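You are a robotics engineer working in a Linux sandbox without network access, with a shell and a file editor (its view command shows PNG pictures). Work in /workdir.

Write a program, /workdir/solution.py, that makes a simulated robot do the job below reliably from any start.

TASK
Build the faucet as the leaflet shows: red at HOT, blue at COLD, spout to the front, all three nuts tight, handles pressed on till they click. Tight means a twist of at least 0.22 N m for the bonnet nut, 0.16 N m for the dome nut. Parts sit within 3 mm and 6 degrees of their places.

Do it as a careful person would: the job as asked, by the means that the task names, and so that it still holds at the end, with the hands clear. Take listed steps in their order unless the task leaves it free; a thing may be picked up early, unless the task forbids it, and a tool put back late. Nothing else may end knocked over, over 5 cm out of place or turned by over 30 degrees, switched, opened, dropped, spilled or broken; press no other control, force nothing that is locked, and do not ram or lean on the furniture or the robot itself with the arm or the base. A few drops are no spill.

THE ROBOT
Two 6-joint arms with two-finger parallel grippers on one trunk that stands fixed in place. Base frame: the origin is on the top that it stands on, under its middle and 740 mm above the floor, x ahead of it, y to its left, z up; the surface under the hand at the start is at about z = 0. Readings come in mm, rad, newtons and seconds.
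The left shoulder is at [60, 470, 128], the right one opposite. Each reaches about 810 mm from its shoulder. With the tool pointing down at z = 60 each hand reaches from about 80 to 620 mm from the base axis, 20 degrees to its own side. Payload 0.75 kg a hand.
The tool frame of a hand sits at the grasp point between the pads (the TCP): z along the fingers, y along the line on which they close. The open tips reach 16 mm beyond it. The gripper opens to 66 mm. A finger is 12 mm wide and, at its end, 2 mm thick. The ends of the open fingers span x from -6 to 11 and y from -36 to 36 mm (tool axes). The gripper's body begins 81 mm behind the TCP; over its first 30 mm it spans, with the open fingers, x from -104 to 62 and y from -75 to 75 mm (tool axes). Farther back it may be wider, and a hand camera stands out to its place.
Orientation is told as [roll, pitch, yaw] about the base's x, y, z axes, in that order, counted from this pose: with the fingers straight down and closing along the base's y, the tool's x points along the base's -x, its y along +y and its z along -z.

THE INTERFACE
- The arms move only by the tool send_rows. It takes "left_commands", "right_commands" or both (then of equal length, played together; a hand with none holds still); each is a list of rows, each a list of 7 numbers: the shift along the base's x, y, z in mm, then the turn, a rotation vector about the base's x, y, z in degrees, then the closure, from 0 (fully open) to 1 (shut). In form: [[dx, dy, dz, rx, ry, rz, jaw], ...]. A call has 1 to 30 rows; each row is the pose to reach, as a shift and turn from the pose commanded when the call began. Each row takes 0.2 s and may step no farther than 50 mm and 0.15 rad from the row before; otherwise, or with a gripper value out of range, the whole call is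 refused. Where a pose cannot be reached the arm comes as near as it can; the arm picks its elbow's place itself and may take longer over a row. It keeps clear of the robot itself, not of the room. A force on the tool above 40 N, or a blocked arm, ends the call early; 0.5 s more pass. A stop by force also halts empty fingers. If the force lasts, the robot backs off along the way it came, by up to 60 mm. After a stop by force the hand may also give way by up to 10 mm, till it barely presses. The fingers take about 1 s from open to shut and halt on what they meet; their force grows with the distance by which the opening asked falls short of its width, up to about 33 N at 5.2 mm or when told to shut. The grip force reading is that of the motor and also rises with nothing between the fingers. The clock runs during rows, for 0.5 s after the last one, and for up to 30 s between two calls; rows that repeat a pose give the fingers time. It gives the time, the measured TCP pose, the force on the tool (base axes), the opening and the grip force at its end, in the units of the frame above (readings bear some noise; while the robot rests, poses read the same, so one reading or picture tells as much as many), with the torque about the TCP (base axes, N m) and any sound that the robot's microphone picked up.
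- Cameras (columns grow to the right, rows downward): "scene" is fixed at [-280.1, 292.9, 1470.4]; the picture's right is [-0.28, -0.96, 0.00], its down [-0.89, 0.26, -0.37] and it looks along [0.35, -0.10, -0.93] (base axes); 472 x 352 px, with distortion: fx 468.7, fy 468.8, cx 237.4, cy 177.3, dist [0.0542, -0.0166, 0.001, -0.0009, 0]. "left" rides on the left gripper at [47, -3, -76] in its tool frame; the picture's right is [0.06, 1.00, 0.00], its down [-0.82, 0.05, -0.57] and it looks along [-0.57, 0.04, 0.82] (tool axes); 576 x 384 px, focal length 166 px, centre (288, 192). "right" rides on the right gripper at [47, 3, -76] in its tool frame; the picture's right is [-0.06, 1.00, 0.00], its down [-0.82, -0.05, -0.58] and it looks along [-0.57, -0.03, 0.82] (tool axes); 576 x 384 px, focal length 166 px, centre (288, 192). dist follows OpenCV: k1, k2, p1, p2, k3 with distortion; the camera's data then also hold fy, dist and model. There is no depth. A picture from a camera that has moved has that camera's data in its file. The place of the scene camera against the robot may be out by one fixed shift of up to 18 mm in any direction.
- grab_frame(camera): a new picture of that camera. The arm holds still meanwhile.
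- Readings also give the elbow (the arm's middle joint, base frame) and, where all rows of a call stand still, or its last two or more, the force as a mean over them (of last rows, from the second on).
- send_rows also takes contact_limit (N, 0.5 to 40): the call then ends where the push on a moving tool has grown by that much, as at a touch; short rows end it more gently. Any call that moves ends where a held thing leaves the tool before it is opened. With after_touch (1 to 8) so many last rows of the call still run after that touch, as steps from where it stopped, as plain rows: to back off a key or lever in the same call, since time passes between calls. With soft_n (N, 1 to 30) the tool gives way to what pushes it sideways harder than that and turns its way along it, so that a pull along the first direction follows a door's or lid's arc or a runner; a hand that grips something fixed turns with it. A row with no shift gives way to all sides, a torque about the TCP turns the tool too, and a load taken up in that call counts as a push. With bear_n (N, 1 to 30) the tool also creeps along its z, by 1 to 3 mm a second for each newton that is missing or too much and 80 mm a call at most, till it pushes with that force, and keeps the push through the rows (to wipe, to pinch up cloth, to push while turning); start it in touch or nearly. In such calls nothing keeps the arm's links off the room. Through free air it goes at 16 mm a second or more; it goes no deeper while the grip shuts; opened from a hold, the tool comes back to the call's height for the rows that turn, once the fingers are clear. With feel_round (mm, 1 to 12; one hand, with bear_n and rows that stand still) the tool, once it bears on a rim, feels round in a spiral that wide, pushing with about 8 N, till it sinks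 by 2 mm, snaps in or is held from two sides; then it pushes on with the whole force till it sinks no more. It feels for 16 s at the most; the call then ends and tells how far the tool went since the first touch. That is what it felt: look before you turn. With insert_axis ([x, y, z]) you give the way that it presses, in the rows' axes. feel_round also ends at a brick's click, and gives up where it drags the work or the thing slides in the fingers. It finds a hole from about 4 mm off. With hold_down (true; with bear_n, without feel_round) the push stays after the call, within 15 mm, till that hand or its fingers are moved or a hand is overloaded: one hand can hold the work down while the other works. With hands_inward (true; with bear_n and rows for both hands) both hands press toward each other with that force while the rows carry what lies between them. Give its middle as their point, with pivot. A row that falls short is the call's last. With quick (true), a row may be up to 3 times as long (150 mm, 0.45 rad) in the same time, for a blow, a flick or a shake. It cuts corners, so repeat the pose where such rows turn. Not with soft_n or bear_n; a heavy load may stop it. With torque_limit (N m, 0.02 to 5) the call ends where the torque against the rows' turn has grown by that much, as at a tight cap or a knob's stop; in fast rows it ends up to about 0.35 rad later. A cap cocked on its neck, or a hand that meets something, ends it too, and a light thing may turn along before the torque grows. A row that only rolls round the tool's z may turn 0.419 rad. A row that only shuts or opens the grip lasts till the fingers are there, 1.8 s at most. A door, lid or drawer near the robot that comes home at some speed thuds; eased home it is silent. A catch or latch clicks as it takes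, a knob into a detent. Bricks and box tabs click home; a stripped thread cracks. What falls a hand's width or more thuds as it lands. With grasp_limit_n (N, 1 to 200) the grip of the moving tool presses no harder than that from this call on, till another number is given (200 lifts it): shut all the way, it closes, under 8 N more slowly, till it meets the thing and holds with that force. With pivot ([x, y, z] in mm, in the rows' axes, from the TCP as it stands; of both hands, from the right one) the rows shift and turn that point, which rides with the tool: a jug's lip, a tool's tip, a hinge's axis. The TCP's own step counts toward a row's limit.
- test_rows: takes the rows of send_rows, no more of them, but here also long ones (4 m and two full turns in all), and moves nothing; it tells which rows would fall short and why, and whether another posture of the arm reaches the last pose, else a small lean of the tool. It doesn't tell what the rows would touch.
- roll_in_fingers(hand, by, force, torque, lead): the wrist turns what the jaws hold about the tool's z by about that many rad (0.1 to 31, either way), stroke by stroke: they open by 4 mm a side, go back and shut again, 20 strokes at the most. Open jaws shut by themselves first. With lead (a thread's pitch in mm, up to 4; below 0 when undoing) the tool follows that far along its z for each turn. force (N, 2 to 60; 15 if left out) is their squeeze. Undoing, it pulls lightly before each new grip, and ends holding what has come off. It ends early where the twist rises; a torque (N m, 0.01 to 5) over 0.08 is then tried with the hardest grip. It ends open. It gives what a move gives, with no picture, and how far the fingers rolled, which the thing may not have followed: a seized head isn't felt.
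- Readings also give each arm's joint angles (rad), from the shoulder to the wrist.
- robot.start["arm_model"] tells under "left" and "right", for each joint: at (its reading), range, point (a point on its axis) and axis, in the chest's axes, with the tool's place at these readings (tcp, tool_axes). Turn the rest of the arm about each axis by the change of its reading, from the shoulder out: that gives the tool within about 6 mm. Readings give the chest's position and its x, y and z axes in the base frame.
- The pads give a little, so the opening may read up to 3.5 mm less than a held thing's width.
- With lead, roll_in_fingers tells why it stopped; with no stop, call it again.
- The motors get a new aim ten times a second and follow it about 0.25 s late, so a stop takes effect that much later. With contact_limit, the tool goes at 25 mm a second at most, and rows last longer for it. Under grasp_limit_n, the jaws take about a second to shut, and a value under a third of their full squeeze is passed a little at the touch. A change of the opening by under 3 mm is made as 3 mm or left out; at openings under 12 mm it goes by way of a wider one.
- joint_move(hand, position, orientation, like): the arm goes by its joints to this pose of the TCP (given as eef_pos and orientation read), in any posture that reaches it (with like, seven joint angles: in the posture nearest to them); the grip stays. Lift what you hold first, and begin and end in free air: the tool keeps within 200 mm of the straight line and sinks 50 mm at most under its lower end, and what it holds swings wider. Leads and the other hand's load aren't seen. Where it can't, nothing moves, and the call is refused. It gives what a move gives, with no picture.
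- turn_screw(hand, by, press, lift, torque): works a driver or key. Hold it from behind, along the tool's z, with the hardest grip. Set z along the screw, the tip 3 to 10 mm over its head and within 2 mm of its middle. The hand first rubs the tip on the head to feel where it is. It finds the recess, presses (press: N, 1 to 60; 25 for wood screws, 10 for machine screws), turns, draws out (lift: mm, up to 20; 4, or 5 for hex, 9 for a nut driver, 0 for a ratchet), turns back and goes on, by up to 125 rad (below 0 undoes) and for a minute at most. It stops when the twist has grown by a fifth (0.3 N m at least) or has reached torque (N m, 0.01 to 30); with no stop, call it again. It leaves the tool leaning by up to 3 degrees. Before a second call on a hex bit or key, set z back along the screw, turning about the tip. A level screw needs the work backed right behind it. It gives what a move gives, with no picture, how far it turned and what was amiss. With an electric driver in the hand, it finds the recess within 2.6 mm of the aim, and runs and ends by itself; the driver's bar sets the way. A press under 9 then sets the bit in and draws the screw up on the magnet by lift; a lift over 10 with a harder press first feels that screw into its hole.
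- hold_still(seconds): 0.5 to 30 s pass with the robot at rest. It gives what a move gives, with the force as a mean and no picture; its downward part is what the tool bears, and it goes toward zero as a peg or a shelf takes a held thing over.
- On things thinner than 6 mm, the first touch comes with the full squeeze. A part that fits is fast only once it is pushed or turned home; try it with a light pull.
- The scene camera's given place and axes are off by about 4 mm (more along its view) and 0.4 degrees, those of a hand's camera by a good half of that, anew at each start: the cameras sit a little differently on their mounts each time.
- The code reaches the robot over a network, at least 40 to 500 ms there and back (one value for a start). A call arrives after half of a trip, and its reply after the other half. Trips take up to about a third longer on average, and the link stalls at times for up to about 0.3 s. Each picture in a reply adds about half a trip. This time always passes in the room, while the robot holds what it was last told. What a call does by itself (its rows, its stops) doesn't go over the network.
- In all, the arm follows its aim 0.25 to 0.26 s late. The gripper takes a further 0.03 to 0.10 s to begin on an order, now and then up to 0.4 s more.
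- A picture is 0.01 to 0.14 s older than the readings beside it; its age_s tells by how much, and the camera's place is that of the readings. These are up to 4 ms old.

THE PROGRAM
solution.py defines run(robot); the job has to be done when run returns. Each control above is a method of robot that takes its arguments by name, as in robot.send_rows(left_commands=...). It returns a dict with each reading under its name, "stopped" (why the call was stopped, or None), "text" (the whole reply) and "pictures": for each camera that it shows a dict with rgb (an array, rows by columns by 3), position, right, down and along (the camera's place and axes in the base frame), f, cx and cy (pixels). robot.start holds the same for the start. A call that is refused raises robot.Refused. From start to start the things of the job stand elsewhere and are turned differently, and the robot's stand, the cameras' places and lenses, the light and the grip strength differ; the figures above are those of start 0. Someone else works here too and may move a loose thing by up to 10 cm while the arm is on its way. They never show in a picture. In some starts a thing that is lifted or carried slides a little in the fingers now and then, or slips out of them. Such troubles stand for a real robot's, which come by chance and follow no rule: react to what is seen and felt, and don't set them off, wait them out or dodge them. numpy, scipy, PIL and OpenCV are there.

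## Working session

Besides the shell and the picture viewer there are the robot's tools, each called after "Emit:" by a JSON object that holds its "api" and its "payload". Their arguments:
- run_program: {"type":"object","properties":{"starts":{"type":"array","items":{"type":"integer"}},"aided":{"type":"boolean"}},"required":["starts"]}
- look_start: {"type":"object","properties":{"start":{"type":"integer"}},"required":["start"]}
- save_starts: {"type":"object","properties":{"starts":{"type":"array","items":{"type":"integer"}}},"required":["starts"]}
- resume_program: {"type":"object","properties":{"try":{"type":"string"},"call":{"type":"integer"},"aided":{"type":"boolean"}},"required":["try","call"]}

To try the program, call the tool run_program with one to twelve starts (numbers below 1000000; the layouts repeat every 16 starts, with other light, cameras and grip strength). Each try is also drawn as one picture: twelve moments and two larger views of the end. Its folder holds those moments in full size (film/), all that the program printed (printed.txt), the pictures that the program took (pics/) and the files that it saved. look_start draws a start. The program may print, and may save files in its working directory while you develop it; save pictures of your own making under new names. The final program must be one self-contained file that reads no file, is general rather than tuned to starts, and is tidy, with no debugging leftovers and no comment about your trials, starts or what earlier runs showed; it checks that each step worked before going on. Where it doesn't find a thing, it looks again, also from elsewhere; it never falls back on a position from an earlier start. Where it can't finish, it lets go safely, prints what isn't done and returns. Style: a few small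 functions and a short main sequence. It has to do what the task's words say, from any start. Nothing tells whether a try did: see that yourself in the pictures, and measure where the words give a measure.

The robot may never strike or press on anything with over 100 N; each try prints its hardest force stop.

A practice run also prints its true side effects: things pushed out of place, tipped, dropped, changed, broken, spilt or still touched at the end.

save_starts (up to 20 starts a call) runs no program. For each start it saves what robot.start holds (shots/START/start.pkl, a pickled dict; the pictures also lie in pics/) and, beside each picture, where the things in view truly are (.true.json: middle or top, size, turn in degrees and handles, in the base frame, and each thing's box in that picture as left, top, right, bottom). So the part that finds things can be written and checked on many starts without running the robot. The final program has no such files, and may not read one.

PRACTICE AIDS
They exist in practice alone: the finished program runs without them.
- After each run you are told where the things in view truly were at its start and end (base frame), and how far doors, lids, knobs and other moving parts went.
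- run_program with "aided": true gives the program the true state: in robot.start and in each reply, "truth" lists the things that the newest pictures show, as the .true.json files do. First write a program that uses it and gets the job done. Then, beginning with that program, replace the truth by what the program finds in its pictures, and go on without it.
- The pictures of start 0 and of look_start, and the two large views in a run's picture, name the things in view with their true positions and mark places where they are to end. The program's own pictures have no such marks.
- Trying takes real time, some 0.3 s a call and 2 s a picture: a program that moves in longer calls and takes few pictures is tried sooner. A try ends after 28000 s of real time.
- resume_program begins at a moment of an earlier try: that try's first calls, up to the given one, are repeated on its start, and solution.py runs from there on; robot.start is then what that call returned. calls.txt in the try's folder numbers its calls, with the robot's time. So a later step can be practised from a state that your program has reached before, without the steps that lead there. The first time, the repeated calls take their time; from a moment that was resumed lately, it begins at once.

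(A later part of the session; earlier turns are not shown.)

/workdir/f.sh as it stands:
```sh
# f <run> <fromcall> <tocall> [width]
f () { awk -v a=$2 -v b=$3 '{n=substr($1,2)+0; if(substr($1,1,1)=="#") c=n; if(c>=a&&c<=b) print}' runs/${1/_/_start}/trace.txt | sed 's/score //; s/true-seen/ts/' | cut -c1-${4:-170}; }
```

Emit:
{"api": "run_program", "payload": {"starts": [80,81,82,83,84,86,89,90,92,93,94,95], "aided": true}}

```text
start 80: the program ran to its end; ended at 1579 s after 767 calls; force stops 0; side effects: none; picture: runs/024_start80/film.png
truly, at the start (base frame, mm): faucet base middle [120.0, 200.0, 63.0], turned 90.0 degrees; hot cartridge middle [197.0, 444.0, 24.0], turned 103.0 degrees; bell cover middle [280.0, 123.0, 14.0], turned 150.0 degrees; cold cartridge middle [267.0, 229.0, 24.0], turned -117.0 degrees; bell cover middle [363.0, 165.0, 14.0], turned -69.0 degrees; bearing ring middle [230.0, 490.0, 22.0], turned -102.0 degrees; swivel spout middle [338.0, 621.0, 16.0], turned -175.0 degrees; bonnet nut middle [144.0, -8.0, 8.0], turned -96.0 degrees; hot handle middle [449.0, -138.0, 13.0], turned -71.0 degrees; bonnet nut middle [337.0, -152.0, 8.0], turned -121.0 degrees; cold handle middle [355.0, -31.0, 13.0], turned -9.0 degrees; dome nut middle [534.0, -36.0, 11.0], turned -76.0 degrees; slotted lid middle [409.0, -513.0, 13.0], turned -88.0 degrees; mesh lid middle [409.0, -423.0, 13.0], turned -87.0 degrees; small-parts cup middle [389.0, -330.0, 50.0], turned -92.0 degrees; carrier frame middle [259.0, -550.0, 18.0], turned -90.0 degrees
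truly, at the end (base frame, mm): faucet base middle [123.0, 204.0, 63.0], turned 91.0 degrees; bell cover middle [123.0, 307.0, 74.0], turned 59.0 degrees; bell cover middle [125.0, 102.0, 74.0], turned 142.0 degrees; bearing ring middle [123.0, 204.0, 68.0], turned -27.0 degrees; swivel spout middle [215.0, 205.0, 113.0], turned 90.0 degrees; hot handle middle [124.0, 102.0, 105.0], turned 90.0 degrees; cold handle middle [122.0, 306.0, 105.0], turned -89.0 degrees; dome nut middle [123.0, 204.0, 125.0], turned -28.0 degrees; small-parts cup middle [389.0, -330.0, 50.0], turned -92.0 degrees; mesh lid middle [409.0, -423.0, 13.0], turned -87.0 degrees; cutlery cup middle [249.0, -330.0, 50.0], turned -88.0 degrees; faucet parts board middle [325.0, 505.0, 25.0], turned -102.0 degrees; slotted lid middle [409.0, -513.0, 13.0], turned -88.0 degrees; carrier frame middle [259.0, -550.0, 18.0], turned -90.0 degrees; cutlery cup middle [389.0, -232.0, 50.0], turned -93.0 degrees; cutlery cup middle [249.0, -232.0, 50.0], turned -89.0 degrees
Mishap with the spout: stopped in row 7 (left hand): the arm was blocked (upper arm on something outside); the commanded pose is now the measured one
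Mishap with the spout: the fingers do not hold it
Mishap with the dome nut: stopped in row 6 (right hand): the held thing left the tool; the commanded pose is now the measured one
The faucet is built.

start 81: the program ran to its end; ended at 1334 s after 709 calls; force stops 0; side effects: none; picture: runs/024_start81/film.png
truly, at the start (base frame, mm): faucet base middle [352.0, 167.0, 63.0], turned -91.0 degrees; hot cartridge middle [255.0, 241.0, 24.0], turned 83.0 degrees; bell cover middle [242.0, 2.0, 14.0], turned 92.0 degrees; cold cartridge middle [444.0, 239.0, 24.0], turned -21.0 degrees; bell cover middle [140.0, 77.0, 14.0], turned 10.0 degrees; bearing ring middle [257.0, 459.0, 22.0], turned -105.0 degrees; swivel spout middle [373.0, 505.0, 57.0], turned -105.0 degrees; bonnet nut middle [148.0, -31.0, 8.0], turned -44.0 degrees; hot handle middle [483.0, -163.0, 13.0], turned -54.0 degrees; bonnet nut middle [221.0, -146.0, 8.0], turned -113.0 degrees; cold handle middle [328.0, -91.0, 13.0], turned -2.0 degrees; dome nut middle [478.0, -29.0, 11.0], turned -105.0 degrees; small-parts cup middle [389.0, -380.0, 50.0], turned -92.0 degrees; mesh lid middle [409.0, -473.0, 13.0], turned -87.0 degrees; slotted lid middle [409.0, -563.0, 13.0], turned -88.0 degrees; cutlery cup middle [249.0, -380.0, 50.0], turned -88.0 degrees
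truly, at the end (base frame, mm): faucet base middle [347.0, 168.0, 63.0], turned -90.0 degrees; bell cover middle [345.0, 66.0, 74.0], turned -17.0 degrees; bell cover middle [347.0, 270.0, 74.0], turned -125.0 degrees; bearing ring middle [347.0, 168.0, 68.0], turned 72.0 degrees; swivel spout middle [255.0, 169.0, 113.0], turned -91.0 degrees; hot handle middle [348.0, 270.0, 105.0], turned -91.0 degrees; cold handle middle [346.0, 66.0, 105.0], turned -91.0 degrees; dome nut middle [347.0, 168.0, 125.0], turned 159.0 degrees; small-parts cup middle [389.0, -380.0, 50.0], turned -92.0 degrees; cutlery cup middle [249.0, -380.0, 50.0], turned -88.0 degrees; faucet parts board middle [352.0, 468.0, 25.0], turned -105.0 degrees; mesh lid middle [409.0, -473.0, 13.0], turned -87.0 degrees; cutlery cup middle [389.0, -282.0, 50.0], turned -93.0 degrees; cutlery cup middle [249.0, -282.0, 50.0], turned -89.0 degrees; slotted lid middle [409.0, -563.0, 13.0], turned -88.0 degrees; carrier frame middle [259.0, -600.0, 18.0], turned -90.0 degrees
Mishap with the bell cover: it is no longer where it was
The faucet is built.

start 82: the program ran to its end; ended at 1301 s after 650 calls; force stops 0; side effects: none; picture: runs/024_start82/film.png
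truly, at the start (base frame, mm): faucet base middle [113.0, 257.0, 63.0], turned 5.0 degrees; hot cartridge middle [204.0, 410.0, 36.0], turned 32.0 degrees; bell cover middle [270.0, 87.0, 14.0], turned 142.0 degrees; cold cartridge middle [481.0, 107.0, 24.0], turned 55.0 degrees; bell cover middle [171.0, 122.0, 14.0], turned 149.0 degrees; bearing ring middle [253.0, 403.0, 22.0], turned -96.0 degrees; swivel spout middle [339.0, 366.0, 39.0], turned 8.0 degrees; bonnet nut middle [338.0, -38.0, 8.0], turned 94.0 degrees; hot handle middle [451.0, -159.0, 13.0], turned -70.0 degrees; bonnet nut middle [136.0, -145.0, 8.0], turned 35.0 degrees; cold handle middle [428.0, -22.0, 13.0], turned -55.0 degrees; dome nut middle [543.0, -69.0, 11.0], turned -81.0 degrees; small-parts cup middle [389.0, -380.0, 50.0], turned -92.0 degrees; mesh lid middle [409.0, -473.0, 13.0], turned -87.0 degrees; slotted lid middle [409.0, -563.0, 13.0], turned -88.0 degrees; cutlery cup middle [249.0, -380.0, 50.0], turned -88.0 degrees
truly, at the end (base frame, mm): faucet base middle [114.0, 259.0, 63.0], turned 5.0 degrees; bell cover middle [215.0, 268.0, 74.0], turned 2.0 degrees; bell cover middle [12.0, 251.0, 74.0], turned -11.0 degrees; bearing ring middle [113.0, 260.0, 68.0], turned 165.0 degrees; swivel spout middle [119.0, 168.0, 113.0], turned 4.0 degrees; hot handle middle [12.0, 251.0, 105.0], turned 94.0 degrees; cold handle middle [215.0, 267.0, 105.0], turned 94.0 degrees; dome nut middle [114.0, 259.0, 125.0], turned -74.0 degrees; small-parts cup middle [389.0, -380.0, 50.0], turned -92.0 degrees; cutlery cup middle [249.0, -380.0, 50.0], turned -88.0 degrees; faucet parts board middle [346.0, 430.0, 25.0], turned -96.0 degrees; mesh lid middle [409.0, -473.0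, 13.0], turned -87.0 degrees; cutlery cup middle [389.0, -282.0, 50.0], turned -93.0 degrees; cutlery cup middle [249.0, -282.0, 50.0], turned -89.0 degrees; slotted lid middle [409.0, -563.0, 13.0], turned -88.0 degrees; carrier frame middle [259.0, -600.0, 18.0], turned -90.0 degrees
The faucet is built.

start 83: the program ran to its end; ended at 1363 s after 680 calls; force stops 0; side effects: none; picture: runs/024_start83/film.png
truly, at the start (base frame, mm): faucet base middle [367.0, 163.0, 63.0], turned -92.0 degrees; hot cartridge middle [129.0, 269.0, 24.0], turned -40.0 degrees; bell cover middle [112.0, 180.0, 14.0], turned -173.0 degrees; cold cartridge middle [491.0, 315.0, 24.0], turned 25.0 degrees; bell cover middle [233.0, 123.0, 14.0], turned -102.0 degrees; bearing ring middle [220.0, 398.0, 22.0], turned -87.0 degrees; swivel spout middle [315.0, 478.0, 57.0], turned -87.0 degrees; bonnet nut middle [166.0, -25.0, 8.0], turned -116.0 degrees; hot handle middle [423.0, -172.0, 13.0], turned 147.0 degrees; bonnet nut middle [250.0, -73.0, 8.0], turned -26.0 degrees; cold handle middle [340.0, -73.0, 13.0], turned -40.0 degrees; dome nut middle [482.0, -73.0, 11.0], turned -102.0 degrees; small-parts cup middle [389.0, -380.0, 50.0], turned -92.0 degrees; mesh lid middle [409.0, -473.0, 13.0], turned -87.0 degrees; slotted lid middle [409.0, -563.0, 13.0], turned -88.0 degrees; cutlery cup middle [249.0, -380.0, 50.0], turned -88.0 degrees
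truly, at the end (base frame, mm): faucet base middle [357.0, 166.0, 63.0], turned -93.0 degrees; bell cover middle [362.0, 268.0, 74.0], turned 50.0 degrees; bell cover middle [353.0, 65.0, 74.0], turned 149.0 degrees; bearing ring middle [358.0, 166.0, 68.0], turned -90.0 degrees; swivel spout middle [266.0, 171.0, 113.0], turned -93.0 degrees; hot handle middle [362.0, 268.0, 105.0], turned 87.0 degrees; cold handle middle [353.0, 65.0, 105.0], turned -3.0 degrees; dome nut middle [357.0, 166.0, 125.0], turned 119.0 degrees; small-parts cup middle [389.0, -380.0, 50.0], turned -92.0 degrees; cutlery cup middle [249.0, -380.0, 50.0], turned -88.0 degrees; faucet parts board middle [308.0, 438.0, 25.0], turned -87.0 degrees; mesh lid middle [409.0, -473.0, 13.0], turned -87.0 degrees; cutlery cup middle [389.0, -282.0, 50.0], turned -93.0 degrees; cutlery cup middle [249.0, -282.0, 50.0], turned -89.0 degrees; slotted lid middle [409.0, -563.0, 13.0], turned -88.0 degrees; carrier frame middle [259.0, -600.0, 18.0], turned -90.0 degrees
Mishap with the cold handle: it is no longer where it was
The faucet is built.

start 84: the program ran to its end; ended at 1484 s after 694 calls; force stops 0; side effects: none; picture: runs/024_start84/film.png
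truly, at the start (base frame, mm): faucet base middle [330.0, 147.0, 63.0], turned -96.0 degrees; hot cartridge middle [170.0, 150.0, 24.0], turned -38.0 degrees; bell cover middle [457.0, 190.0, 14.0], turned -5.0 degrees; cold cartridge middle [338.0, 313.0, 9.0], turned -109.0 degrees; bell cover middle [190.0, 13.0, 14.0], turned -44.0 degrees; bearing ring middle [273.0, 372.0, 22.0], turned -75.0 degrees; swivel spout middle [350.0, 470.0, 57.0], turned -75.0 degrees; bonnet nut middle [319.0, -42.0, 8.0], turned -94.0 degrees; hot handle middle [294.0, -157.0, 13.0], turned -76.0 degrees; bonnet nut middle [196.0, -77.0, 8.0], turned -60.0 degrees; cold handle middle [455.0, -56.0, 13.0], turned -111.0 degrees; dome nut middle [488.0, -141.0, 11.0], turned -117.0 degrees; small-parts cup middle [389.0, -380.0, 50.0], turned -92.0 degrees; mesh lid middle [409.0, -473.0, 13.0], turned -87.0 degrees; slotted lid middle [409.0, -563.0, 13.0], turned -88.0 degrees; cutlery cup middle [249.0, -380.0, 50.0], turned -88.0 degrees
truly, at the end (base frame, mm): faucet base middle [328.0, 148.0, 63.0], turned -96.0 degrees; bell cover middle [339.0, 249.0, 74.0], turned -70.0 degrees; bell cover middle [318.0, 46.0, 74.0], turned 40.0 degrees; bearing ring middle [329.0, 148.0, 68.0], turned 41.0 degrees; swivel spout middle [237.0, 159.0, 113.0], turned -97.0 degrees; hot handle middle [339.0, 249.0, 105.0], turned -96.0 degrees; cold handle middle [317.0, 46.0, 105.0], turned -96.0 degrees; dome nut middle [328.0, 148.0, 125.0], turned 119.0 degrees; small-parts cup middle [389.0, -380.0, 50.0], turned -92.0 degrees; cutlery cup middle [249.0, -380.0, 50.0], turned -88.0 degrees; faucet parts board middle [351.0, 429.0, 25.0], turned -75.0 degrees; mesh lid middle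 [409.0, -473.0, 13.0], turned -87.0 degrees; cutlery cup middle [389.0, -282.0, 50.0], turned -93.0 degrees; cutlery cup middle [249.0, -282.0, 50.0], turned -89.0 degrees; slotted lid middle [409.0, -563.0, 13.0], turned -88.0 degrees; carrier frame middle [259.0, -600.0, 18.0], turned -90.0 degrees
The faucet is built.

start 86: the program ran to its end; ended at 1461 s after 741 calls; force stops 0; side effects: none; picture: runs/024_start86/film.png
truly, at the start (base frame, mm): faucet base middle [396.0, 167.0, 63.0], turned 75.0 degrees; hot cartridge middle [461.0, 406.0, 36.0], turned -142.0 degrees; bell cover middle [210.0, 148.0, 14.0], turned -140.0 degrees; cold cartridge middle [176.0, 330.0, 24.0], turned 126.0 degrees; bell cover middle [113.0, 46.0, 14.0], turned -121.0 degrees; bearing ring middle [255.0, 443.0, 22.0], turned -99.0 degrees; swivel spout middle [364.0, 502.0, 57.0], turned -99.0 degrees; bonnet nut middle [233.0, 47.0, 8.0], turned -86.0 degrees; hot handle middle [469.0, -187.0, 13.0], turned -48.0 degrees; bonnet nut middle [199.0, -175.0, 8.0], turned -66.0 degrees; cold handle middle [311.0, -94.0, 13.0], turned 176.0 degrees; dome nut middle [522.0, -94.0, 11.0], turned -127.0 degrees; small-parts cup middle [389.0, -380.0, 50.0], turned -92.0 degrees; mesh lid middle [409.0, -473.0, 13.0], turned -87.0 degrees; slotted lid middle [409.0, -563.0, 13.0], turned -88.0 degrees; cutlery cup middle [249.0, -380.0, 50.0], turned -88.0 degrees
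truly, at the end (base frame, mm): faucet base middle [371.0, 185.0, 63.0], turned 78.0 degrees; bell cover middle [351.0, 85.0, 74.0], turned 165.0 degrees; bell cover middle [392.0, 284.0, 74.0], turned 135.0 degrees; bearing ring middle [370.0, 185.0, 68.0], turned -124.0 degrees; swivel spout middle [461.0, 167.0, 113.0], turned 79.0 degrees; hot handle middle [351.0, 85.0, 105.0], turned -12.0 degrees; cold handle middle [392.0, 284.0, 105.0], turned 168.0 degrees; dome nut middle [371.0, 185.0, 125.0], turned 91.0 degrees; small-parts cup middle [389.0, -380.0, 50.0], turned -92.0 degrees; cutlery cup middle [249.0, -380.0, 50.0], turned -88.0 degrees; faucet parts board middle [349.0, 464.0, 25.0], turned -99.0 degrees; mesh lid middle [409.0, -473.0, 13.0], turned -87.0 degrees; cutlery cup middle [389.0, -282.0, 50.0], turned -93.0 degrees; cutlery cup middle [249.0, -282.0, 50.0], turned -89.0 degrees; slotted lid middle [409.0, -563.0, 13.0], turned -88.0 degrees; carrier frame middle [259.0, -600.0, 18.0], turned -90.0 degrees
Mishap with the bonnet nut: it is no longer where it was
Mishap with the bell cover: stopped in row 5 (left hand): the held thing left the tool; the commanded pose is now the measured one
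The faucet is built.

start 89: the program ran to its end; ended at 1279 s after 664 calls; force stops 0; side effects: none; picture: runs/024_start89/film.png
truly, at the start (base frame, mm): faucet base middle [396.0, 156.0, 63.0], turned -90.0 degrees; hot cartridge middle [170.0, 259.0, 24.0], turned -16.0 degrees; bell cover middle [248.0, 126.0, 14.0], turned 74.0 degrees; cold cartridge middle [306.0, 300.0, 9.0], turned -53.0 degrees; bell cover middle [138.0, 87.0, 14.0], turned 77.0 degrees; bearing ring middle [247.0, 386.0, 22.0], turned -88.0 degrees; swivel spout middle [344.0, 464.0, 57.0], turned -88.0 degrees; bonnet nut middle [285.0, 39.0, 8.0], turned -173.0 degrees; hot handle middle [418.0, -160.0, 13.0], turned -84.0 degrees; bonnet nut middle [224.0, -112.0, 8.0], turned 22.0 degrees; cold handle middle [335.0, -90.0, 13.0], turned -12.0 degrees; dome nut middle [588.0, -73.0, 11.0], turned -105.0 degrees; small-parts cup middle [389.0, -380.0, 50.0], turned -92.0 degrees; mesh lid middle [409.0, -473.0, 13.0], turned -87.0 degrees; slotted lid middle [409.0, -563.0, 13.0], turned -88.0 degrees; cutlery cup middle [249.0, -380.0, 50.0], turned -88.0 degrees
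truly, at the end (base frame, mm): faucet base middle [391.0, 157.0, 63.0], turned -90.0 degrees; bell cover middle [390.0, 258.0, 74.0], turned 179.0 degrees; bell cover middle [391.0, 55.0, 74.0], turned 151.0 degrees; bearing ring middle [392.0, 157.0, 68.0], turned -102.0 degrees; swivel spout middle [300.0, 157.0, 113.0], turned -90.0 degrees; hot handle middle [391.0, 258.0, 105.0], turned -90.0 degrees; cold handle middle [392.0, 55.0, 105.0], turned 1.0 degrees; dome nut middle [391.0, 157.0, 125.0], turned -112.0 degrees; small-parts cup middle [389.0, -380.0, 50.0], turned -92.0 degrees; cutlery cup middle [249.0, -380.0, 50.0], turned -88.0 degrees; faucet parts board middle [336.0, 424.0, 25.0], turned -88.0 degrees; mesh lid middle [409.0, -473.0, 13.0], turned -87.0 degrees; cutlery cup middle [389.0, -282.0, 50.0], turned -93.0 degrees; cutlery cup middle [249.0, -282.0, 50.0], turned -89.0 degrees; slotted lid middle [409.0, -563.0, 13.0], turned -88.0 degrees; carrier frame middle [259.0, -600.0, 18.0], turned -90.0 degrees
The faucet is built.

start 90: the program ran to its end; ended at 1410 s after 723 calls; force stops 0; side effects: none; picture: runs/024_start90/film.png
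truly, at the start (base frame, mm): faucet base middle [219.0, 152.0, 63.0], turned 175.0 degrees; hot cartridge middle [419.0, 295.0, 24.0], turned -171.0 degrees; bell cover middle [283.0, -84.0, 14.0], turned -75.0 degrees; cold cartridge middle [499.0, 59.0, 24.0], turned -115.0 degrees; bell cover middle [582.0, -118.0, 14.0], turned -102.0 degrees; bearing ring middle [266.0, 423.0, 22.0], turned -86.0 degrees; swivel spout middle [360.0, 504.0, 57.0], turned -86.0 degrees; bonnet nut middle [194.0, -73.0, 8.0], turned 103.0 degrees; hot handle middle [300.0, -187.0, 13.0], turned -93.0 degrees; bonnet nut middle [128.0, -70.0, 8.0], turned -82.0 degrees; cold handle middle [385.0, -64.0, 13.0], turned -30.0 degrees; dome nut middle [465.0, -107.0, 11.0], turned -92.0 degrees; small-parts cup middle [389.0, -380.0, 50.0], turned -92.0 degrees; mesh lid middle [409.0, -473.0, 13.0], turned -87.0 degrees; slotted lid middle [409.0, -563.0, 13.0], turned -88.0 degrees; cutlery cup middle [249.0, -380.0, 50.0], turned -88.0 degrees
truly, at the end (base frame, mm): faucet base middle [217.0, 152.0, 63.0], turned 178.0 degrees; bell cover middle [317.0, 149.0, 74.0], turned 163.0 degrees; bell cover middle [115.0, 154.0, 74.0], turned -75.0 degrees; bearing ring middle [216.0, 151.0, 68.0], turned -177.0 degrees; swivel spout middle [220.0, 243.0, 113.0], turned 178.0 degrees; hot handle middle [318.0, 149.0, 105.0], turned 89.0 degrees; cold handle middle [115.0, 154.0, 105.0], turned -1.0 degrees; dome nut middle [217.0, 152.0, 125.0], turned -37.0 degrees; small-parts cup middle [389.0, -380.0, 50.0], turned -92.0 degrees; cutlery cup middle [249.0, -380.0, 50.0], turned -88.0 degrees; faucet parts board middle [352.0, 464.0, 25.0], turned -86.0 degrees; mesh lid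 middle [409.0, -473.0, 13.0], turned -87.0 degrees; cutlery cup middle [389.0, -282.0, 50.0], turned -93.0 degrees; cutlery cup middle [249.0, -282.0, 50.0], turned -89.0 degrees; slotted lid middle [409.0, -563.0, 13.0], turned -88.0 degrees; carrier frame middle [259.0, -600.0, 18.0], turned -90.0 degrees
The faucet is built.

start 92: the program ran to its end; ended at 1261 s after 701 calls; force stops 0; side effects: none; picture: runs/024_start92/film.png
truly, at the start (base frame, mm): faucet base middle [355.0, 169.0, 63.0], turned -91.0 degrees; hot cartridge middle [263.0, 300.0, 24.0], turned 140.0 degrees; bell cover middle [479.0, 3.0, 14.0], turned -60.0 degrees; cold cartridge middle [205.0, 190.0, 24.0], turned 106.0 degrees; bell cover middle [184.0, 61.0, 14.0], turned -105.0 degrees; bearing ring middle [234.0, 408.0, 22.0], turned -97.0 degrees; swivel spout middle [341.0, 470.0, 57.0], turned -97.0 degrees; bonnet nut middle [174.0, -103.0, 8.0], turned 0.0 degrees; hot handle middle [375.0, -192.0, 13.0], turned -74.0 degrees; bonnet nut middle [295.0, -152.0, 8.0], turned -116.0 degrees; cold handle middle [318.0, -56.0, 13.0], turned 138.0 degrees; dome nut middle [525.0, -111.0, 11.0], turned -91.0 degrees; small-parts cup middle [389.0, -380.0, 50.0], turned -92.0 degrees; mesh lid middle [409.0, -473.0, 13.0], turned -87.0 degrees; slotted lid middle [409.0, -563.0, 13.0], turned -88.0 degrees; cutlery cup middle [249.0, -380.0, 50.0], turned -88.0 degrees
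truly, at the end (base frame, mm): faucet base middle [351.0, 170.0, 63.0], turned -93.0 degrees; bell cover middle [347.0, 69.0, 74.0], turned 28.0 degrees; bell cover middle [356.0, 272.0, 74.0], turned -3.0 degrees; bearing ring middle [352.0, 170.0, 68.0], turned 49.0 degrees; swivel spout middle [260.0, 175.0, 113.0], turned -93.0 degrees; hot handle middle [356.0, 271.0, 105.0], turned 88.0 degrees; cold handle middle [346.0, 68.0, 105.0], turned -93.0 degrees; dome nut middle [351.0, 170.0, 125.0], turned 55.0 degrees; small-parts cup middle [389.0, -380.0, 50.0], turned -92.0 degrees; cutlery cup middle [249.0, -380.0, 50.0], turned -88.0 degrees; faucet parts board middle [327.0, 432.0, 25.0], turned -97.0 degrees; mesh lid middle [409.0, -473.0, 13.0], turned -87.0 degrees; cutlery cup middle [389.0, -282.0, 50.0], turned -93.0 degrees; cutlery cup middle [249.0, -282.0, 50.0], turned -89.0 degrees; slotted lid middle [409.0, -563.0, 13.0], turned -88.0 degrees; carrier frame middle [259.0, -600.0, 18.0], turned -90.0 degrees
The faucet is built.

start 93: the program ran to its end; ended at 1369 s after 721 calls; force stops 0; side effects: none; picture: runs/024_start93/film.png
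truly, at the start (base frame, mm): faucet base middle [367.0, 176.0, 63.0], turned -91.0 degrees; hot cartridge middle [266.0, 157.0, 24.0], turned -101.0 degrees; bell cover middle [121.0, 3.0, 14.0], turned -2.0 degrees; cold cartridge middle [185.0, 165.0, 24.0], turned 99.0 degrees; bell cover middle [479.0, -5.0, 14.0], turned 93.0 degrees; bearing ring middle [246.0, 406.0, 22.0], turned -93.0 degrees; swivel spout middle [349.0, 476.0, 57.0], turned -93.0 degrees; bonnet nut middle [191.0, -5.0, 8.0], turned -84.0 degrees; hot handle middle [376.0, -173.0, 13.0], turned -66.0 degrees; bonnet nut middle [85.0, -102.0, 8.0], turned -97.0 degrees; cold handle middle [338.0, -70.0, 13.0], turned -41.0 degrees; dome nut middle [473.0, -148.0, 11.0], turned -102.0 degrees; small-parts cup middle [389.0, -380.0, 50.0], turned -92.0 degrees; mesh lid middle [409.0, -473.0, 13.0], turned -87.0 degrees; slotted lid middle [409.0, -563.0, 13.0], turned -88.0 degrees; cutlery cup middle [249.0, -380.0, 50.0], turned -88.0 degrees
truly, at the end (base frame, mm): faucet base middle [361.0, 177.0, 63.0], turned -91.0 degrees; bell cover middle [365.0, 279.0, 74.0], turned -85.0 degrees; bell cover middle [359.0, 75.0, 74.0], turned 30.0 degrees; bearing ring middle [362.0, 177.0, 68.0], turned 55.0 degrees; swivel spout middle [270.0, 178.0, 113.0], turned -90.0 degrees; hot handle middle [364.0, 279.0, 105.0], turned -91.0 degrees; cold handle middle [359.0, 75.0, 105.0], turned -92.0 degrees; dome nut middle [361.0, 177.0, 125.0], turned 42.0 degrees; small-parts cup middle [389.0, -380.0, 50.0], turned -92.0 degrees; cutlery cup middle [249.0, -380.0, 50.0], turned -88.0 degrees; faucet parts board middle [338.0, 437.0, 25.0], turned -93.0 degrees; mesh lid middle [409.0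, -473.0, 13.0], turned -87.0 degrees; cutlery cup middle [389.0, -282.0, 50.0], turned -93.0 degrees; cutlery cup middle [249.0, -282.0, 50.0], turned -89.0 degrees; slotted lid middle [409.0, -563.0, 13.0], turned -88.0 degrees; carrier frame middle [259.0, -600.0, 18.0], turned -90.0 degrees
The faucet is built.

start 94: the program ran to its end; ended at 1739 s after 727 calls; force stops 0; side effects: none; picture: runs/024_start94/film.png
truly, at the start (base frame, mm): faucet base middle [274.0, 179.0, 63.0], turned 97.0 degrees; hot cartridge middle [403.0, 135.0, 24.0], turned 82.0 degrees; bell cover middle [503.0, -188.0, 14.0], turned 121.0 degrees; cold cartridge middle [491.0, 420.0, 16.0], turned -82.0 degrees; bell cover middle [406.0, 53.0, 14.0], turned -23.0 degrees; bearing ring middle [236.0, 405.0, 22.0], turned -86.0 degrees; swivel spout middle [330.0, 486.0, 57.0], turned -86.0 degrees; bonnet nut middle [233.0, -94.0, 8.0], turned -68.0 degrees; hot handle middle [360.0, -178.0, 13.0], turned -74.0 degrees; bonnet nut middle [220.0, -206.0, 8.0], turned 40.0 degrees; cold handle middle [362.0, -61.0, 13.0], turned -9.0 degrees; dome nut middle [501.0, -77.0, 11.0], turned -88.0 degrees; small-parts cup middle [389.0, -380.0, 50.0], turned -92.0 degrees; mesh lid middle [409.0, -473.0, 13.0], turned -87.0 degrees; slotted lid middle [409.0, -563.0, 13.0], turned -88.0 degrees; cutlery cup middle [249.0, -380.0, 50.0], turned -88.0 degrees
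truly, at the end (base frame, mm): faucet base middle [269.0, 180.0, 63.0], turned 96.0 degrees; bell cover middle [259.0, 282.0, 74.0], turned 7.0 degrees; bell cover middle [279.0, 80.0, 74.0], turned -137.0 degrees; bearing ring middle [268.0, 180.0, 68.0], turned -126.0 degrees; swivel spout middle [360.0, 189.0, 113.0], turned 95.0 degrees; hot handle middle [279.0, 79.0, 105.0], turned 5.0 degrees; cold handle middle [258.0, 282.0, 105.0], turned -84.0 degrees; dome nut middle [269.0, 180.0, 125.0], turned -176.0 degrees; small-parts cup middle [389.0, -380.0, 50.0], turned -92.0 degrees; cutlery cup middle [249.0, -380.0, 50.0], turned -88.0 degrees; faucet parts board middle [323.0, 445.0, 25.0], turned -86.0 degrees; mesh lid middle [409.0, -473.0, 13.0], turned -87.0 degrees; cutlery cup middle [389.0, -282.0, 50.0], turned -93.0 degrees; cutlery cup middle [249.0, -282.0, 50.0], turned -89.0 degrees; slotted lid middle [409.0, -563.0, 13.0], turned -88.0 degrees; carrier frame middle [259.0, -600.0, 18.0], turned -90.0 degrees
The faucet is built.

start 95: the program ran to its end; ended at 1755 s after 764 calls; force stops 0; side effects: none; picture: runs/024_start95/film.png
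truly, at the start (base frame, mm): faucet base middle [222.0, 56.0, 63.0], turned -179.0 degrees; hot cartridge middle [348.0, 210.0, 24.0], turned 17.0 degrees; bell cover middle [431.0, 147.0, 14.0], turned -153.0 degrees; cold cartridge middle [210.0, 485.0, 36.0], turned -12.0 degrees; bell cover middle [79.0, -88.0, 14.0], turned -142.0 degrees; bearing ring middle [254.0, 390.0, 22.0], turned -90.0 degrees; swivel spout middle [326.0, 580.0, 16.0], turned -161.0 degrees; bonnet nut middle [237.0, -48.0, 8.0], turned 165.0 degrees; hot handle middle [458.0, -185.0, 13.0], turned -75.0 degrees; bonnet nut middle [243.0, -196.0, 8.0], turned -97.0 degrees; cold handle middle [370.0, -66.0, 13.0], turned -45.0 degrees; dome nut middle [550.0, -135.0, 11.0], turned -61.0 degrees; small-parts cup middle [389.0, -380.0, 50.0], turned -92.0 degrees; mesh lid middle [409.0, -473.0, 13.0], turned -87.0 degrees; slotted lid middle [409.0, -563.0, 13.0], turned -88.0 degrees; cutlery cup middle [249.0, -380.0, 50.0], turned -88.0 degrees
truly, at the end (base frame, mm): faucet base middle [221.0, 53.0, 63.0], turned -177.0 degrees; bell cover middle [323.0, 58.0, 74.0], turned 0.0 degrees; cold cartridge middle [119.0, 48.0, 84.0], turned -24.0 degrees; bell cover middle [120.0, 47.0, 74.0], turned -140.0 degrees; bearing ring middle [221.0, 52.0, 68.0], turned -42.0 degrees; swivel spout middle [215.0, 145.0, 113.0], turned -176.0 degrees; hot handle middle [322.0, 58.0, 105.0], turned 93.0 degrees; cold handle middle [119.0, 48.0, 105.0], turned -87.0 degrees; dome nut middle [221.0, 53.0, 125.0], turned -18.0 degrees; small-parts cup middle [389.0, -380.0, 50.0], turned -92.0 degrees; cutlery cup middle [249.0, -380.0, 50.0], turned -88.0 degrees; mesh lid middle [409.0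, -473.0, 13.0], turned -87.0 degrees; faucet parts board middle [344.0, 425.0, 25.0], turned -90.0 degrees; cutlery cup middle [389.0, -282.0, 50.0], turned -93.0 degrees; cutlery cup middle [249.0, -282.0, 50.0], turned -89.0 degrees; slotted lid middle [409.0, -563.0, 13.0], turned -88.0 degrees
Mishap with the bonnet nut: stopped in row 6 (right hand): the held thing left the tool; the commanded pose is now the measured one
Mishap with the bearing ring: stopped in row 30 (left hand): the held thing left the tool; the commanded pose is now the measured one
The faucet is built.
```

```bash
cd /workdir; cat runs/024_start80/printed.txt | head; ls runs/024_start80; . ./f.sh; grep -n "move: spout\|mishap\|!!" runs/024_start80/trace.txt; tail -qn1 runs/024_*/trace.txt; cat /tmp/l.py
```

```text
Mishap with the spout: stopped in row 7 (left hand): the arm was blocked (upper arm on something outside); the commanded pose is now the measured one
Mishap with the spout: the fingers do not hold it
Mishap with the dome nut: stopped in row 6 (right hand): the held thing left the tool; the commanded pose is now the measured one
The faucet is built.
calls.txt
film
film.png
log.pkl
pics
printed.txt
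solution.py
trace.txt
83:#167  !! stopped in row 13 (left hand): the torque grew by the amount asked; the commanded pose is now the measured one
96:#180  !! stopped in row 7 (left hand): the torque grew by the amount asked; the commanded pose is now the measured one
146:#282  !! stopped in row 12 (left hand): the torque grew by the amount asked; the commanded pose is now the measured one
228:#386 move: spout left cost 8.6 at [367.  608.8  24.6] to [376.8  29.5  18.8] tilts 12 12 cpu 113
236:#408 move: spout left cost 15.7 at [344.  105.7  31.8] to [124.1 205.2  70.9] tilts 52 27 cpu 132
269:#445  !! the left upper arm leant on something, up to 25 N stopped in row 7 (left hand): the arm was blocked (upper arm on something outside); the commanded pose is now the measured one
270:#446  !! the left upper arm leant on something, up to 50 N hardest press of base, trunk or arm so far: 49 N stopped in row 6 (left hand): the arm was blocked (upper arm on something outside); the commanded pose is now the measured one
272:#448  !! hardest press of base, trunk or arm so far: 49 N
273:#449  !! hardest press of base, trunk or arm so far: 49 N
275:#451  !! hardest press of base, trunk or arm so far: 49 N
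276:#452  !! hardest press of base, trunk or arm so far: 49 N
277:#453  !! hardest press of base, trunk or arm so far: 49 N
278:#454  !! hardest press of base, trunk or arm so far: 49 N
279:#455  !! hardest press of base, trunk or arm so far: 49 N
281:#456  !! hardest press of base, trunk or arm so far: 49 N
282:#457  !! hardest press of base, trunk or arm so far: 49 N
283:#458  !! hardest press of base, trunk or arm so far: 49 N
284:#458 mishap: spout stopped in row 7 (left hand): the arm was blocked (upper arm on something outside); the commanded pose is now the measured one
286:#458 move: spout left cost 14.4 at [340.  106.4  32.2] to [122.4 204.7  71.6] tilts 46 27 cpu 179
287:#459  !! hardest press of base, trunk or arm so far: 49 N
289:#461  !! hardest press of base, trunk or arm so far: 49 N
291:#463  !! hardest press of base, trunk or arm so far: 49 N
292:#464  !! hardest press of base, trunk or arm so far: 49 N
293:#465  !! hardest press of base, trunk or arm so far: 49 N
294:#466  !! hardest press of base, trunk or arm so far: 49 N
295:#467  !! hardest press of base, trunk or arm so far: 49 N
296:#468  !! hardest press of base, trunk or arm so far: 49 N
297:#469  !! hardest press of base, trunk or arm so far: 49 N
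298:#470  !! hardest press of base, trunk or arm so far: 49 N
300:#471  !! hardest press of base, trunk or arm so far: 49 N
301:#472  !! hardest press of base, trunk or arm so far: 49 N
302:#473  !! hardest press of base, trunk or arm so far: 49 N
303:#473 mishap: spout the fingers do not hold it
304:#474  !! hardest press of base, trunk or arm so far: 49 N
305:#476  !! hardest press of base, trunk or arm so far: 49 N
308:#477 move: spout left cost 19.7 at [344.7  88.6  26.8] to [122.4 204.7  71.6] tilts 27 63 cpu 202
309:#478  !! hardest press of base, trunk or arm so far: 49 N
311:#480  !! hardest press of base, trunk or arm so far: 49 N
313:#482  !! hardest press of base, trunk or arm so far: 49 N
314:#483  !! hardest press of base, trunk or arm so far: 49 N
315:#484  !! hardest press of base, trunk or arm so far: 49 N
316:#485  !! hardest press of base, trunk or arm so far: 49 N
317:#486  !! hardest press of base, trunk or arm so far: 49 N
318:#487  !! hardest press of base, trunk or arm so far: 49 N
319:#488  !! hardest press of base, trunk or arm so far: 49 N
321:#489  !! hardest press of base, trunk or arm so far: 49 N
323:#491  !! hardest press of base, trunk or arm so far: 49 N
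324:#492  !! hardest press of base, trunk or arm so far: 49 N
328:#494  !! hardest press of base, trunk or arm so far: 49 N
329:#495  !! hardest press of base, trunk or arm so far: 49 N
330:#496  !! hardest press of base, trunk or arm so far: 49 N
331:#497  !! hardest press of base, trunk or arm so far: 49 N
332:#498  !! hardest press of base, trunk or arm so far: 49 N
336:#500  !! hardest press of base, trunk or arm so far: 49 N
339:#502  !! hardest press of base, trunk or arm so far: 49 N
342:#504  !! hardest press of base, trunk or arm so far: 49 N
345:#506  !! hardest press of base, trunk or arm so far: 49 N
348:#508  !! hardest press of base, trunk or arm so far: 49 N
351:#510  !! hardest press of base, trunk or arm so far: 49 N
354:#512  !! hardest press of base, trunk or arm so far: 49 N
360:#515  !! hardest press of base, trunk or arm so far: 49 N
361:#516  !! hardest press of base, trunk or arm so far: 49 N
362:#517  !! hardest press of base, trunk or arm so far: 49 N
363:#518  !! hardest press of base, trunk or arm so far: 49 N
366:#520  !! hardest press of base, trunk or arm so far: 49 N
367:#521  !! hardest press of base, trunk or arm so far: 49 N
368:#522  !! hardest press of base, trunk or arm so far: 49 N
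369:#523  !! hardest press of base, trunk or arm so far: 49 N
370:#524  !! hardest press of base, trunk or arm so far: 49 N
371:#525  !! hardest press of base, trunk or arm so far: 49 N
373:#526  !! hardest press of base, trunk or arm so far: 49 N
375:#527  !! hardest press of base, trunk or arm so far: 49 N
377:#528  !! hardest press of base, trunk or arm so far: 49 N
379:#529  !! hardest press of base, trunk or arm so far: 49 N
381:#530  !! hardest press of base, trunk or arm so far: 49 N
383:#531  !! hardest press of base, trunk or arm so far: 49 N
385:#532  !! hardest press of base, trunk or arm so far: 49 N
387:#533  !! hardest press of base, trunk or arm so far: 49 N
389:#534  !! hardest press of base, trunk or arm so far: 49 N
391:#535  !! hardest press of base, trunk or arm so far: 49 N
393:#536  !! hardest press of base, trunk or arm so far: 49 N
395:#537  !! hardest press of base, trunk or arm so far: 49 N
397:#538  !! hardest press of base, trunk or arm so far: 49 N
398:#539  !! hardest press of base, trunk or arm so far: 49 N
403:#541  !! hardest press of base, trunk or arm so far: 49 N
404:#542  !! hardest press of base, trunk or arm so far: 49 N
405:#543  !! hardest press of base, trunk or arm so far: 49 N
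407:#545  !! hardest press of base, trunk or arm so far: 49 N
409:#547  !! hardest press of base, trunk or arm so far: 49 N
410:#548  !! hardest press of base, trunk or arm so far: 49 N
411:#549  !! hardest press of base, trunk or arm so far: 49 N
412:#550  !! hardest press of base, trunk or arm so far: 49 N
414:#551  !! hardest press of base, trunk or arm so far: 49 N
416:#553  !! hardest press of base, trunk or arm so far: 49 N stopped in row 6 (right hand): the held thing left the tool; the commanded pose is now the measured one
417:#554  !! hardest press of base, trunk or arm so far: 49 N
418:#555  !! hardest press of base, trunk or arm so far: 49 N
419:#556  !! hardest press of base, trunk or arm so far: 49 N
420:#556 mishap: dome nut stopped in row 6 (right hand): the held thing left the tool; the commanded pose is now the measured one
421:#557  !! hardest press of base, trunk or arm so far: 49 N
422:#558  !! hardest press of base, trunk or arm so far: 49 N
423:#559  !! hardest press of base, trunk or arm so far: 49 N
424:#561  !! hardest press of base, trunk or arm so far: 49 N
425:#562  !! hardest press of base, trunk or arm so far: 49 N
429:#564  !! hardest press of base, trunk or arm so far: 49 N
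430:#565  !! hardest press of base, trunk or arm so far: 49 N
432:#567  !! hardest press of base, trunk or arm so far: 49 N
434:#569  !! hardest press of base, trunk or arm so far: 49 N
435:#570  !! hardest press of base, trunk or arm so far: 49 N
436:#571  !! hardest press of base, trunk or arm so far: 49 N
437:#572  !! hardest press of base, trunk or arm so far: 49 N
438:#573  !! hardest press of base, trunk or arm so far: 49 N
439:#574  !! hardest press of base, trunk or arm so far: 49 N
440:#575  !! hardest press of base, trunk or arm so far: 49 N
442:#576  !! hardest press of base, trunk or arm so far: 49 N
444:#578  !! hardest press of base, trunk or arm so far: 49 N
445:#579  !! hardest press of base, trunk or arm so far: 49 N
449:#581  !! hardest press of base, trunk or arm so far: 49 N
450:#582  !! hardest press of base, trunk or arm so far: 49 N
451:#583  !! hardest press of base, trunk or arm so far: 49 N
452:#584  !! hardest press of base, trunk or arm so far: 49 N
453:#585  !! hardest press of base, trunk or arm so far: 49 N
457:#587  !! hardest press of base, trunk or arm so far: 49 N
458:#588  !! hardest press of base, trunk or arm so far: 49 N
462:#590  !! hardest press of base, trunk or arm so far: 49 N
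464:#591  !! hardest press of base, trunk or arm so far: 49 N
466:#592  !! hardest press of base, trunk or arm so far: 49 N
468:#593  !! hardest press of base, trunk or arm so far: 49 N
470:#594  !! hardest press of base, trunk or arm so far: 49 N
475:#596  !! hardest press of base, trunk or arm so far: 49 N
476:#597  !! hardest press of base, trunk or arm so far: 49 N
477:#598  !! hardest press of base, trunk or arm so far: 49 N
478:#599  !! hardest press of base, trunk or arm so far: 49 N
481:#601  !! hardest press of base, trunk or arm so far: 49 N
482:#602  !! hardest press of base, trunk or arm so far: 49 N
484:#604  !! hardest press of base, trunk or arm so far: 49 N
485:#605  !! hardest press of base, trunk or arm so far: 49 N
486:#606  !! hardest press of base, trunk or arm so far: 49 N
487:#607  !! hardest press of base, trunk or arm so far: 49 N
489:#608  !! hardest press of base, trunk or arm so far: 49 N
490:#609  !! hardest press of base, trunk or arm so far: 49 N
492:#610  !! hardest press of base, trunk or arm so far: 49 N
493:#611  !! hardest press of base, trunk or arm so far: 49 N
494:#612  !! hardest press of base, trunk or arm so far: 49 N
495:#613  !! hardest press of base, trunk or arm so far: 49 N
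497:#615  !! hardest press of base, trunk or arm so far: 49 N
498:#616  !! hardest press of base, trunk or arm so far: 49 N
499:#617  !! hardest press of base, trunk or arm so far: 49 N
501:#618  !! hardest press of base, trunk or arm so far: 49 N
502:#619  !! hardest press of base, trunk or arm so far: 49 N
504:#620  !! hardest press of base, trunk or arm so far: 49 N
505:#621  !! hardest press of base, trunk or arm so far: 49 N
506:#622  !! hardest press of base, trunk or arm so far: 49 N
507:#623  !! hardest press of base, trunk or arm so far: 49 N
509:#625  !! hardest press of base, trunk or arm so far: 49 N
510:#626  !! hardest press of base, trunk or arm so far: 49 N
511:#627  !! hardest press of base, trunk or arm so far: 49 N
513:#628  !! hardest press of base, trunk or arm so far: 49 N
514:#629  !! hardest press of base, trunk or arm so far: 49 N
516:#630  !! hardest press of base, trunk or arm so far: 49 N
517:#631  !! hardest press of base, trunk or arm so far: 49 N
518:#632  !! hardest press of base, trunk or arm so far: 49 N
519:#633  !! hardest press of base, trunk or arm so far: 49 N
521:#635  !! hardest press of base, trunk or arm so far: 49 N
522:#636  !! hardest press of base, trunk or arm so far: 49 N
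523:#637  !! hardest press of base, trunk or arm so far: 49 N
525:#638  !! hardest press of base, trunk or arm so far: 49 N
526:#639  !! hardest press of base, trunk or arm so far: 49 N
528:#640  !! hardest press of base, trunk or arm so far: 49 N
529:#641  !! hardest press of base, trunk or arm so far: 49 N
530:#642  !! hardest press of base, trunk or arm so far: 49 N
531:#643  !! hardest press of base, trunk or arm so far: 49 N
533:#645  !! hardest press of base, trunk or arm so far: 49 N
534:#646  !! hardest press of base, trunk or arm so far: 49 N
536:#647  !! hardest press of base, trunk or arm so far: 49 N
537:#648  !! hardest press of base, trunk or arm so far: 49 N
539:#649  !! hardest press of base, trunk or arm so far: 49 N
540:#650  !! hardest press of base, trunk or arm so far: 49 N
541:#651  !! hardest press of base, trunk or arm so far: 49 N
542:#652  !! hardest press of base, trunk or arm so far: 49 N
544:#654  !! hardest press of base, trunk or arm so far: 49 N
545:#655  !! hardest press of base, trunk or arm so far: 49 N
547:#656  !! hardest press of base, trunk or arm so far: 49 N
548:#657  !! hardest press of base, trunk or arm so far: 49 N
549:#658  !! hardest press of base, trunk or arm so far: 49 N
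551:#659  !! hardest press of base, trunk or arm so far: 49 N
552:#660  !! hardest press of base, trunk or arm so far: 49 N
553:#661  !! hardest press of base, trunk or arm so far: 49 N
554:#662  !! hardest press of base, trunk or arm so far: 49 N
556:#664  !! hardest press of base, trunk or arm so far: 49 N
557:#665  !! hardest press of base, trunk or arm so far: 49 N
558:#666  !! hardest press of base, trunk or arm so far: 49 N
560:#667  !! hardest press of base, trunk or arm so far: 49 N
561:#668  !! hardest press of base, trunk or arm so far: 49 N stopped in row 29 (left hand): the torque grew by the amount asked; the commanded pose is now the measured one
562:#669  !! hardest press of base, trunk or arm so far: 49 N
564:#670  !! hardest press of base, trunk or arm so far: 49 N
566:#671  !! hardest press of base, trunk or arm so far: 49 N
569:#672  !! hardest press of base, trunk or arm so far: 49 N
570:#673  !! hardest press of base, trunk or arm so far: 49 N
571:#674  !! hardest press of base, trunk or arm so far: 49 N
572:#675  !! hardest press of base, trunk or arm so far: 49 N
573:#676  !! hardest press of base, trunk or arm so far: 49 N
574:#677  !! hardest press of base, trunk or arm so far: 49 N
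579:#679  !! hardest press of base, trunk or arm so far: 49 N
580:#680  !! hardest press of base, trunk or arm so far: 49 N
582:#682  !! hardest press of base, trunk or arm so far: 49 N
584:#684  !! hardest press of base, trunk or arm so far: 49 N
585:#685  !! hardest press of base, trunk or arm so far: 49 N
586:#686  !! hardest press of base, trunk or arm so far: 49 N
587:#687  !! hardest press of base, trunk or arm so far: 49 N
588:#688  !! hardest press of base, trunk or arm so far: 49 N
590:#689  !! hardest press of base, trunk or arm so far: 49 N
592:#691  !! hardest press of base, trunk or arm so far: 49 N
593:#692  !! hardest press of base, trunk or arm so far: 49 N
597:#694  !! hardest press of base, trunk or arm so far: 49 N
598:#695  !! hardest press of base, trunk or arm so far: 49 N
599:#696  !! hardest press of base, trunk or arm so far: 49 N
600:#697  !! hardest press of base, trunk or arm so far: 49 N
601:#698  !! hardest press of base, trunk or arm so far: 49 N
605:#700  !! hardest press of base, trunk or arm so far: 49 N
607:#701  !! hardest press of base, trunk or arm so far: 49 N
609:#702  !! hardest press of base, trunk or arm so far: 49 N
611:#703  !! hardest press of base, trunk or arm so far: 49 N
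613:#704  !! hardest press of base, trunk or arm so far: 49 N
615:#705  !! hardest press of base, trunk or arm so far: 49 N
620:#707  !! hardest press of base, trunk or arm so far: 49 N
621:#708  !! hardest press of base, trunk or arm so far: 49 N
622:#709  !! hardest press of base, trunk or arm so far: 49 N
623:#710  !! hardest press of base, trunk or arm so far: 49 N
624:#711  !! hardest press of base, trunk or arm so far: 49 N
627:#713  !! hardest press of base, trunk or arm so far: 49 N
628:#714  !! hardest press of base, trunk or arm so far: 49 N
629:#715  !! hardest press of base, trunk or arm so far: 49 N
630:#716  !! hardest press of base, trunk or arm so far: 49 N
631:#717  !! hardest press of base, trunk or arm so far: 49 N
632:#718  !! hardest press of base, trunk or arm so far: 49 N
634:#719  !! hardest press of base, trunk or arm so far: 49 N
636:#720  !! hardest press of base, trunk or arm so far: 49 N
638:#721  !! hardest press of base, trunk or arm so far: 49 N
640:#722  !! hardest press of base, trunk or arm so far: 49 N
642:#723  !! hardest press of base, trunk or arm so far: 49 N
644:#724  !! hardest press of base, trunk or arm so far: 49 N
646:#725  !! heard: snap hardest press of base, trunk or arm so far: 49 N
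648:#726  !! hardest press of base, trunk or arm so far: 49 N
651:#727  !! hardest press of base, trunk or arm so far: 49 N
653:#729  !! hardest press of base, trunk or arm so far: 49 N
655:#731  !! hardest press of base, trunk or arm so far: 49 N
656:#732  !! hardest press of base, trunk or arm so far: 49 N
657:#733  !! hardest press of base, trunk or arm so far: 49 N
658:#734  !! hardest press of base, trunk or arm so far: 49 N
659:#735  !! hardest press of base, trunk or arm so far: 49 N
661:#736  !! hardest press of base, trunk or arm so far: 49 N
663:#738  !! hardest press of base, trunk or arm so far: 49 N
667:#740  !! hardest press of base, trunk or arm so far: 49 N
668:#741  !! hardest press of base, trunk or arm so far: 49 N
669:#742  !! hardest press of base, trunk or arm so far: 49 N
670:#743  !! hardest press of base, trunk or arm so far: 49 N
674:#745  !! hardest press of base, trunk or arm so far: 49 N
676:#746  !! hardest press of base, trunk or arm so far: 49 N
678:#747  !! hardest press of base, trunk or arm so far: 49 N
680:#748  !! hardest press of base, trunk or arm so far: 49 N
682:#749  !! hardest press of base, trunk or arm so far: 49 N
684:#750  !! hardest press of base, trunk or arm so far: 49 N
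689:#752  !! hardest press of base, trunk or arm so far: 49 N
690:#753  !! hardest press of base, trunk or arm so far: 49 N
691:#754  !! hardest press of base, trunk or arm so far: 49 N
692:#755  !! hardest press of base, trunk or arm so far: 49 N
695:#757  !! hardest press of base, trunk or arm so far: 49 N
696:#758  !! hardest press of base, trunk or arm so far: 49 N
697:#759  !! hardest press of base, trunk or arm so far: 49 N
698:#760  !! hardest press of base, trunk or arm so far: 49 N
700:#761  !! hardest press of base, trunk or arm so far: 49 N
702:#762  !! hardest press of base, trunk or arm so far: 49 N
704:#763  !! heard: snap hardest press of base, trunk or arm so far: 49 N
706:#764  !! hardest press of base, trunk or arm so far: 49 N
707:#765  !! hardest press of base, trunk or arm so far: 49 N
710:#767  !! hardest press of base, trunk or arm so far: 49 N
peak MB 272 cpu 245
peak MB 274 cpu 156
peak MB 274 cpu 177
peak MB 274 cpu 143
peak MB 273 cpu 230
peak MB 273 cpu 153
peak MB 273 cpu 175
peak MB 278 cpu 148
peak MB 273 cpu 146
peak MB 277 cpu 150
peak MB 274 cpu 252
peak MB 275 cpu 162
import pickle,sys,numpy as np
np.set_printoptions(precision=1,suppress=True,linewidth=220)
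run=sys.argv[1].replace('_','_start'); a,b=int(sys.argv[2]),int(sys.argv[3])
D=pickle.load(open(f'/workdir/runs/{run}/log.pkl','rb'))
for i,(n,kw,r) in enumerate(D['log'],1):
    if a<=i<=b and n=='send_rows':
        side='left' if 'left_commands' in kw else 'right'
        rows=np.array(kw[side+'_commands'])
        print(i,side,len(rows),'last',rows[-1],'t %.1f'%r['t'],'pos',np.array(r[side+'_eef_pos']),'ori',np.degrees(r[side+'_orientation']),'F',np.array(r[side+'_contact_force']),'gap',r[side+'_finger_gap'],'q',np.round(r[side+'_joint angles'],2).tolist(),r['stopped'] or '',[k for k in r if not k.startswith(('left','right','chest')) and k not in('t','stopped','text','pictures','truth')])
```

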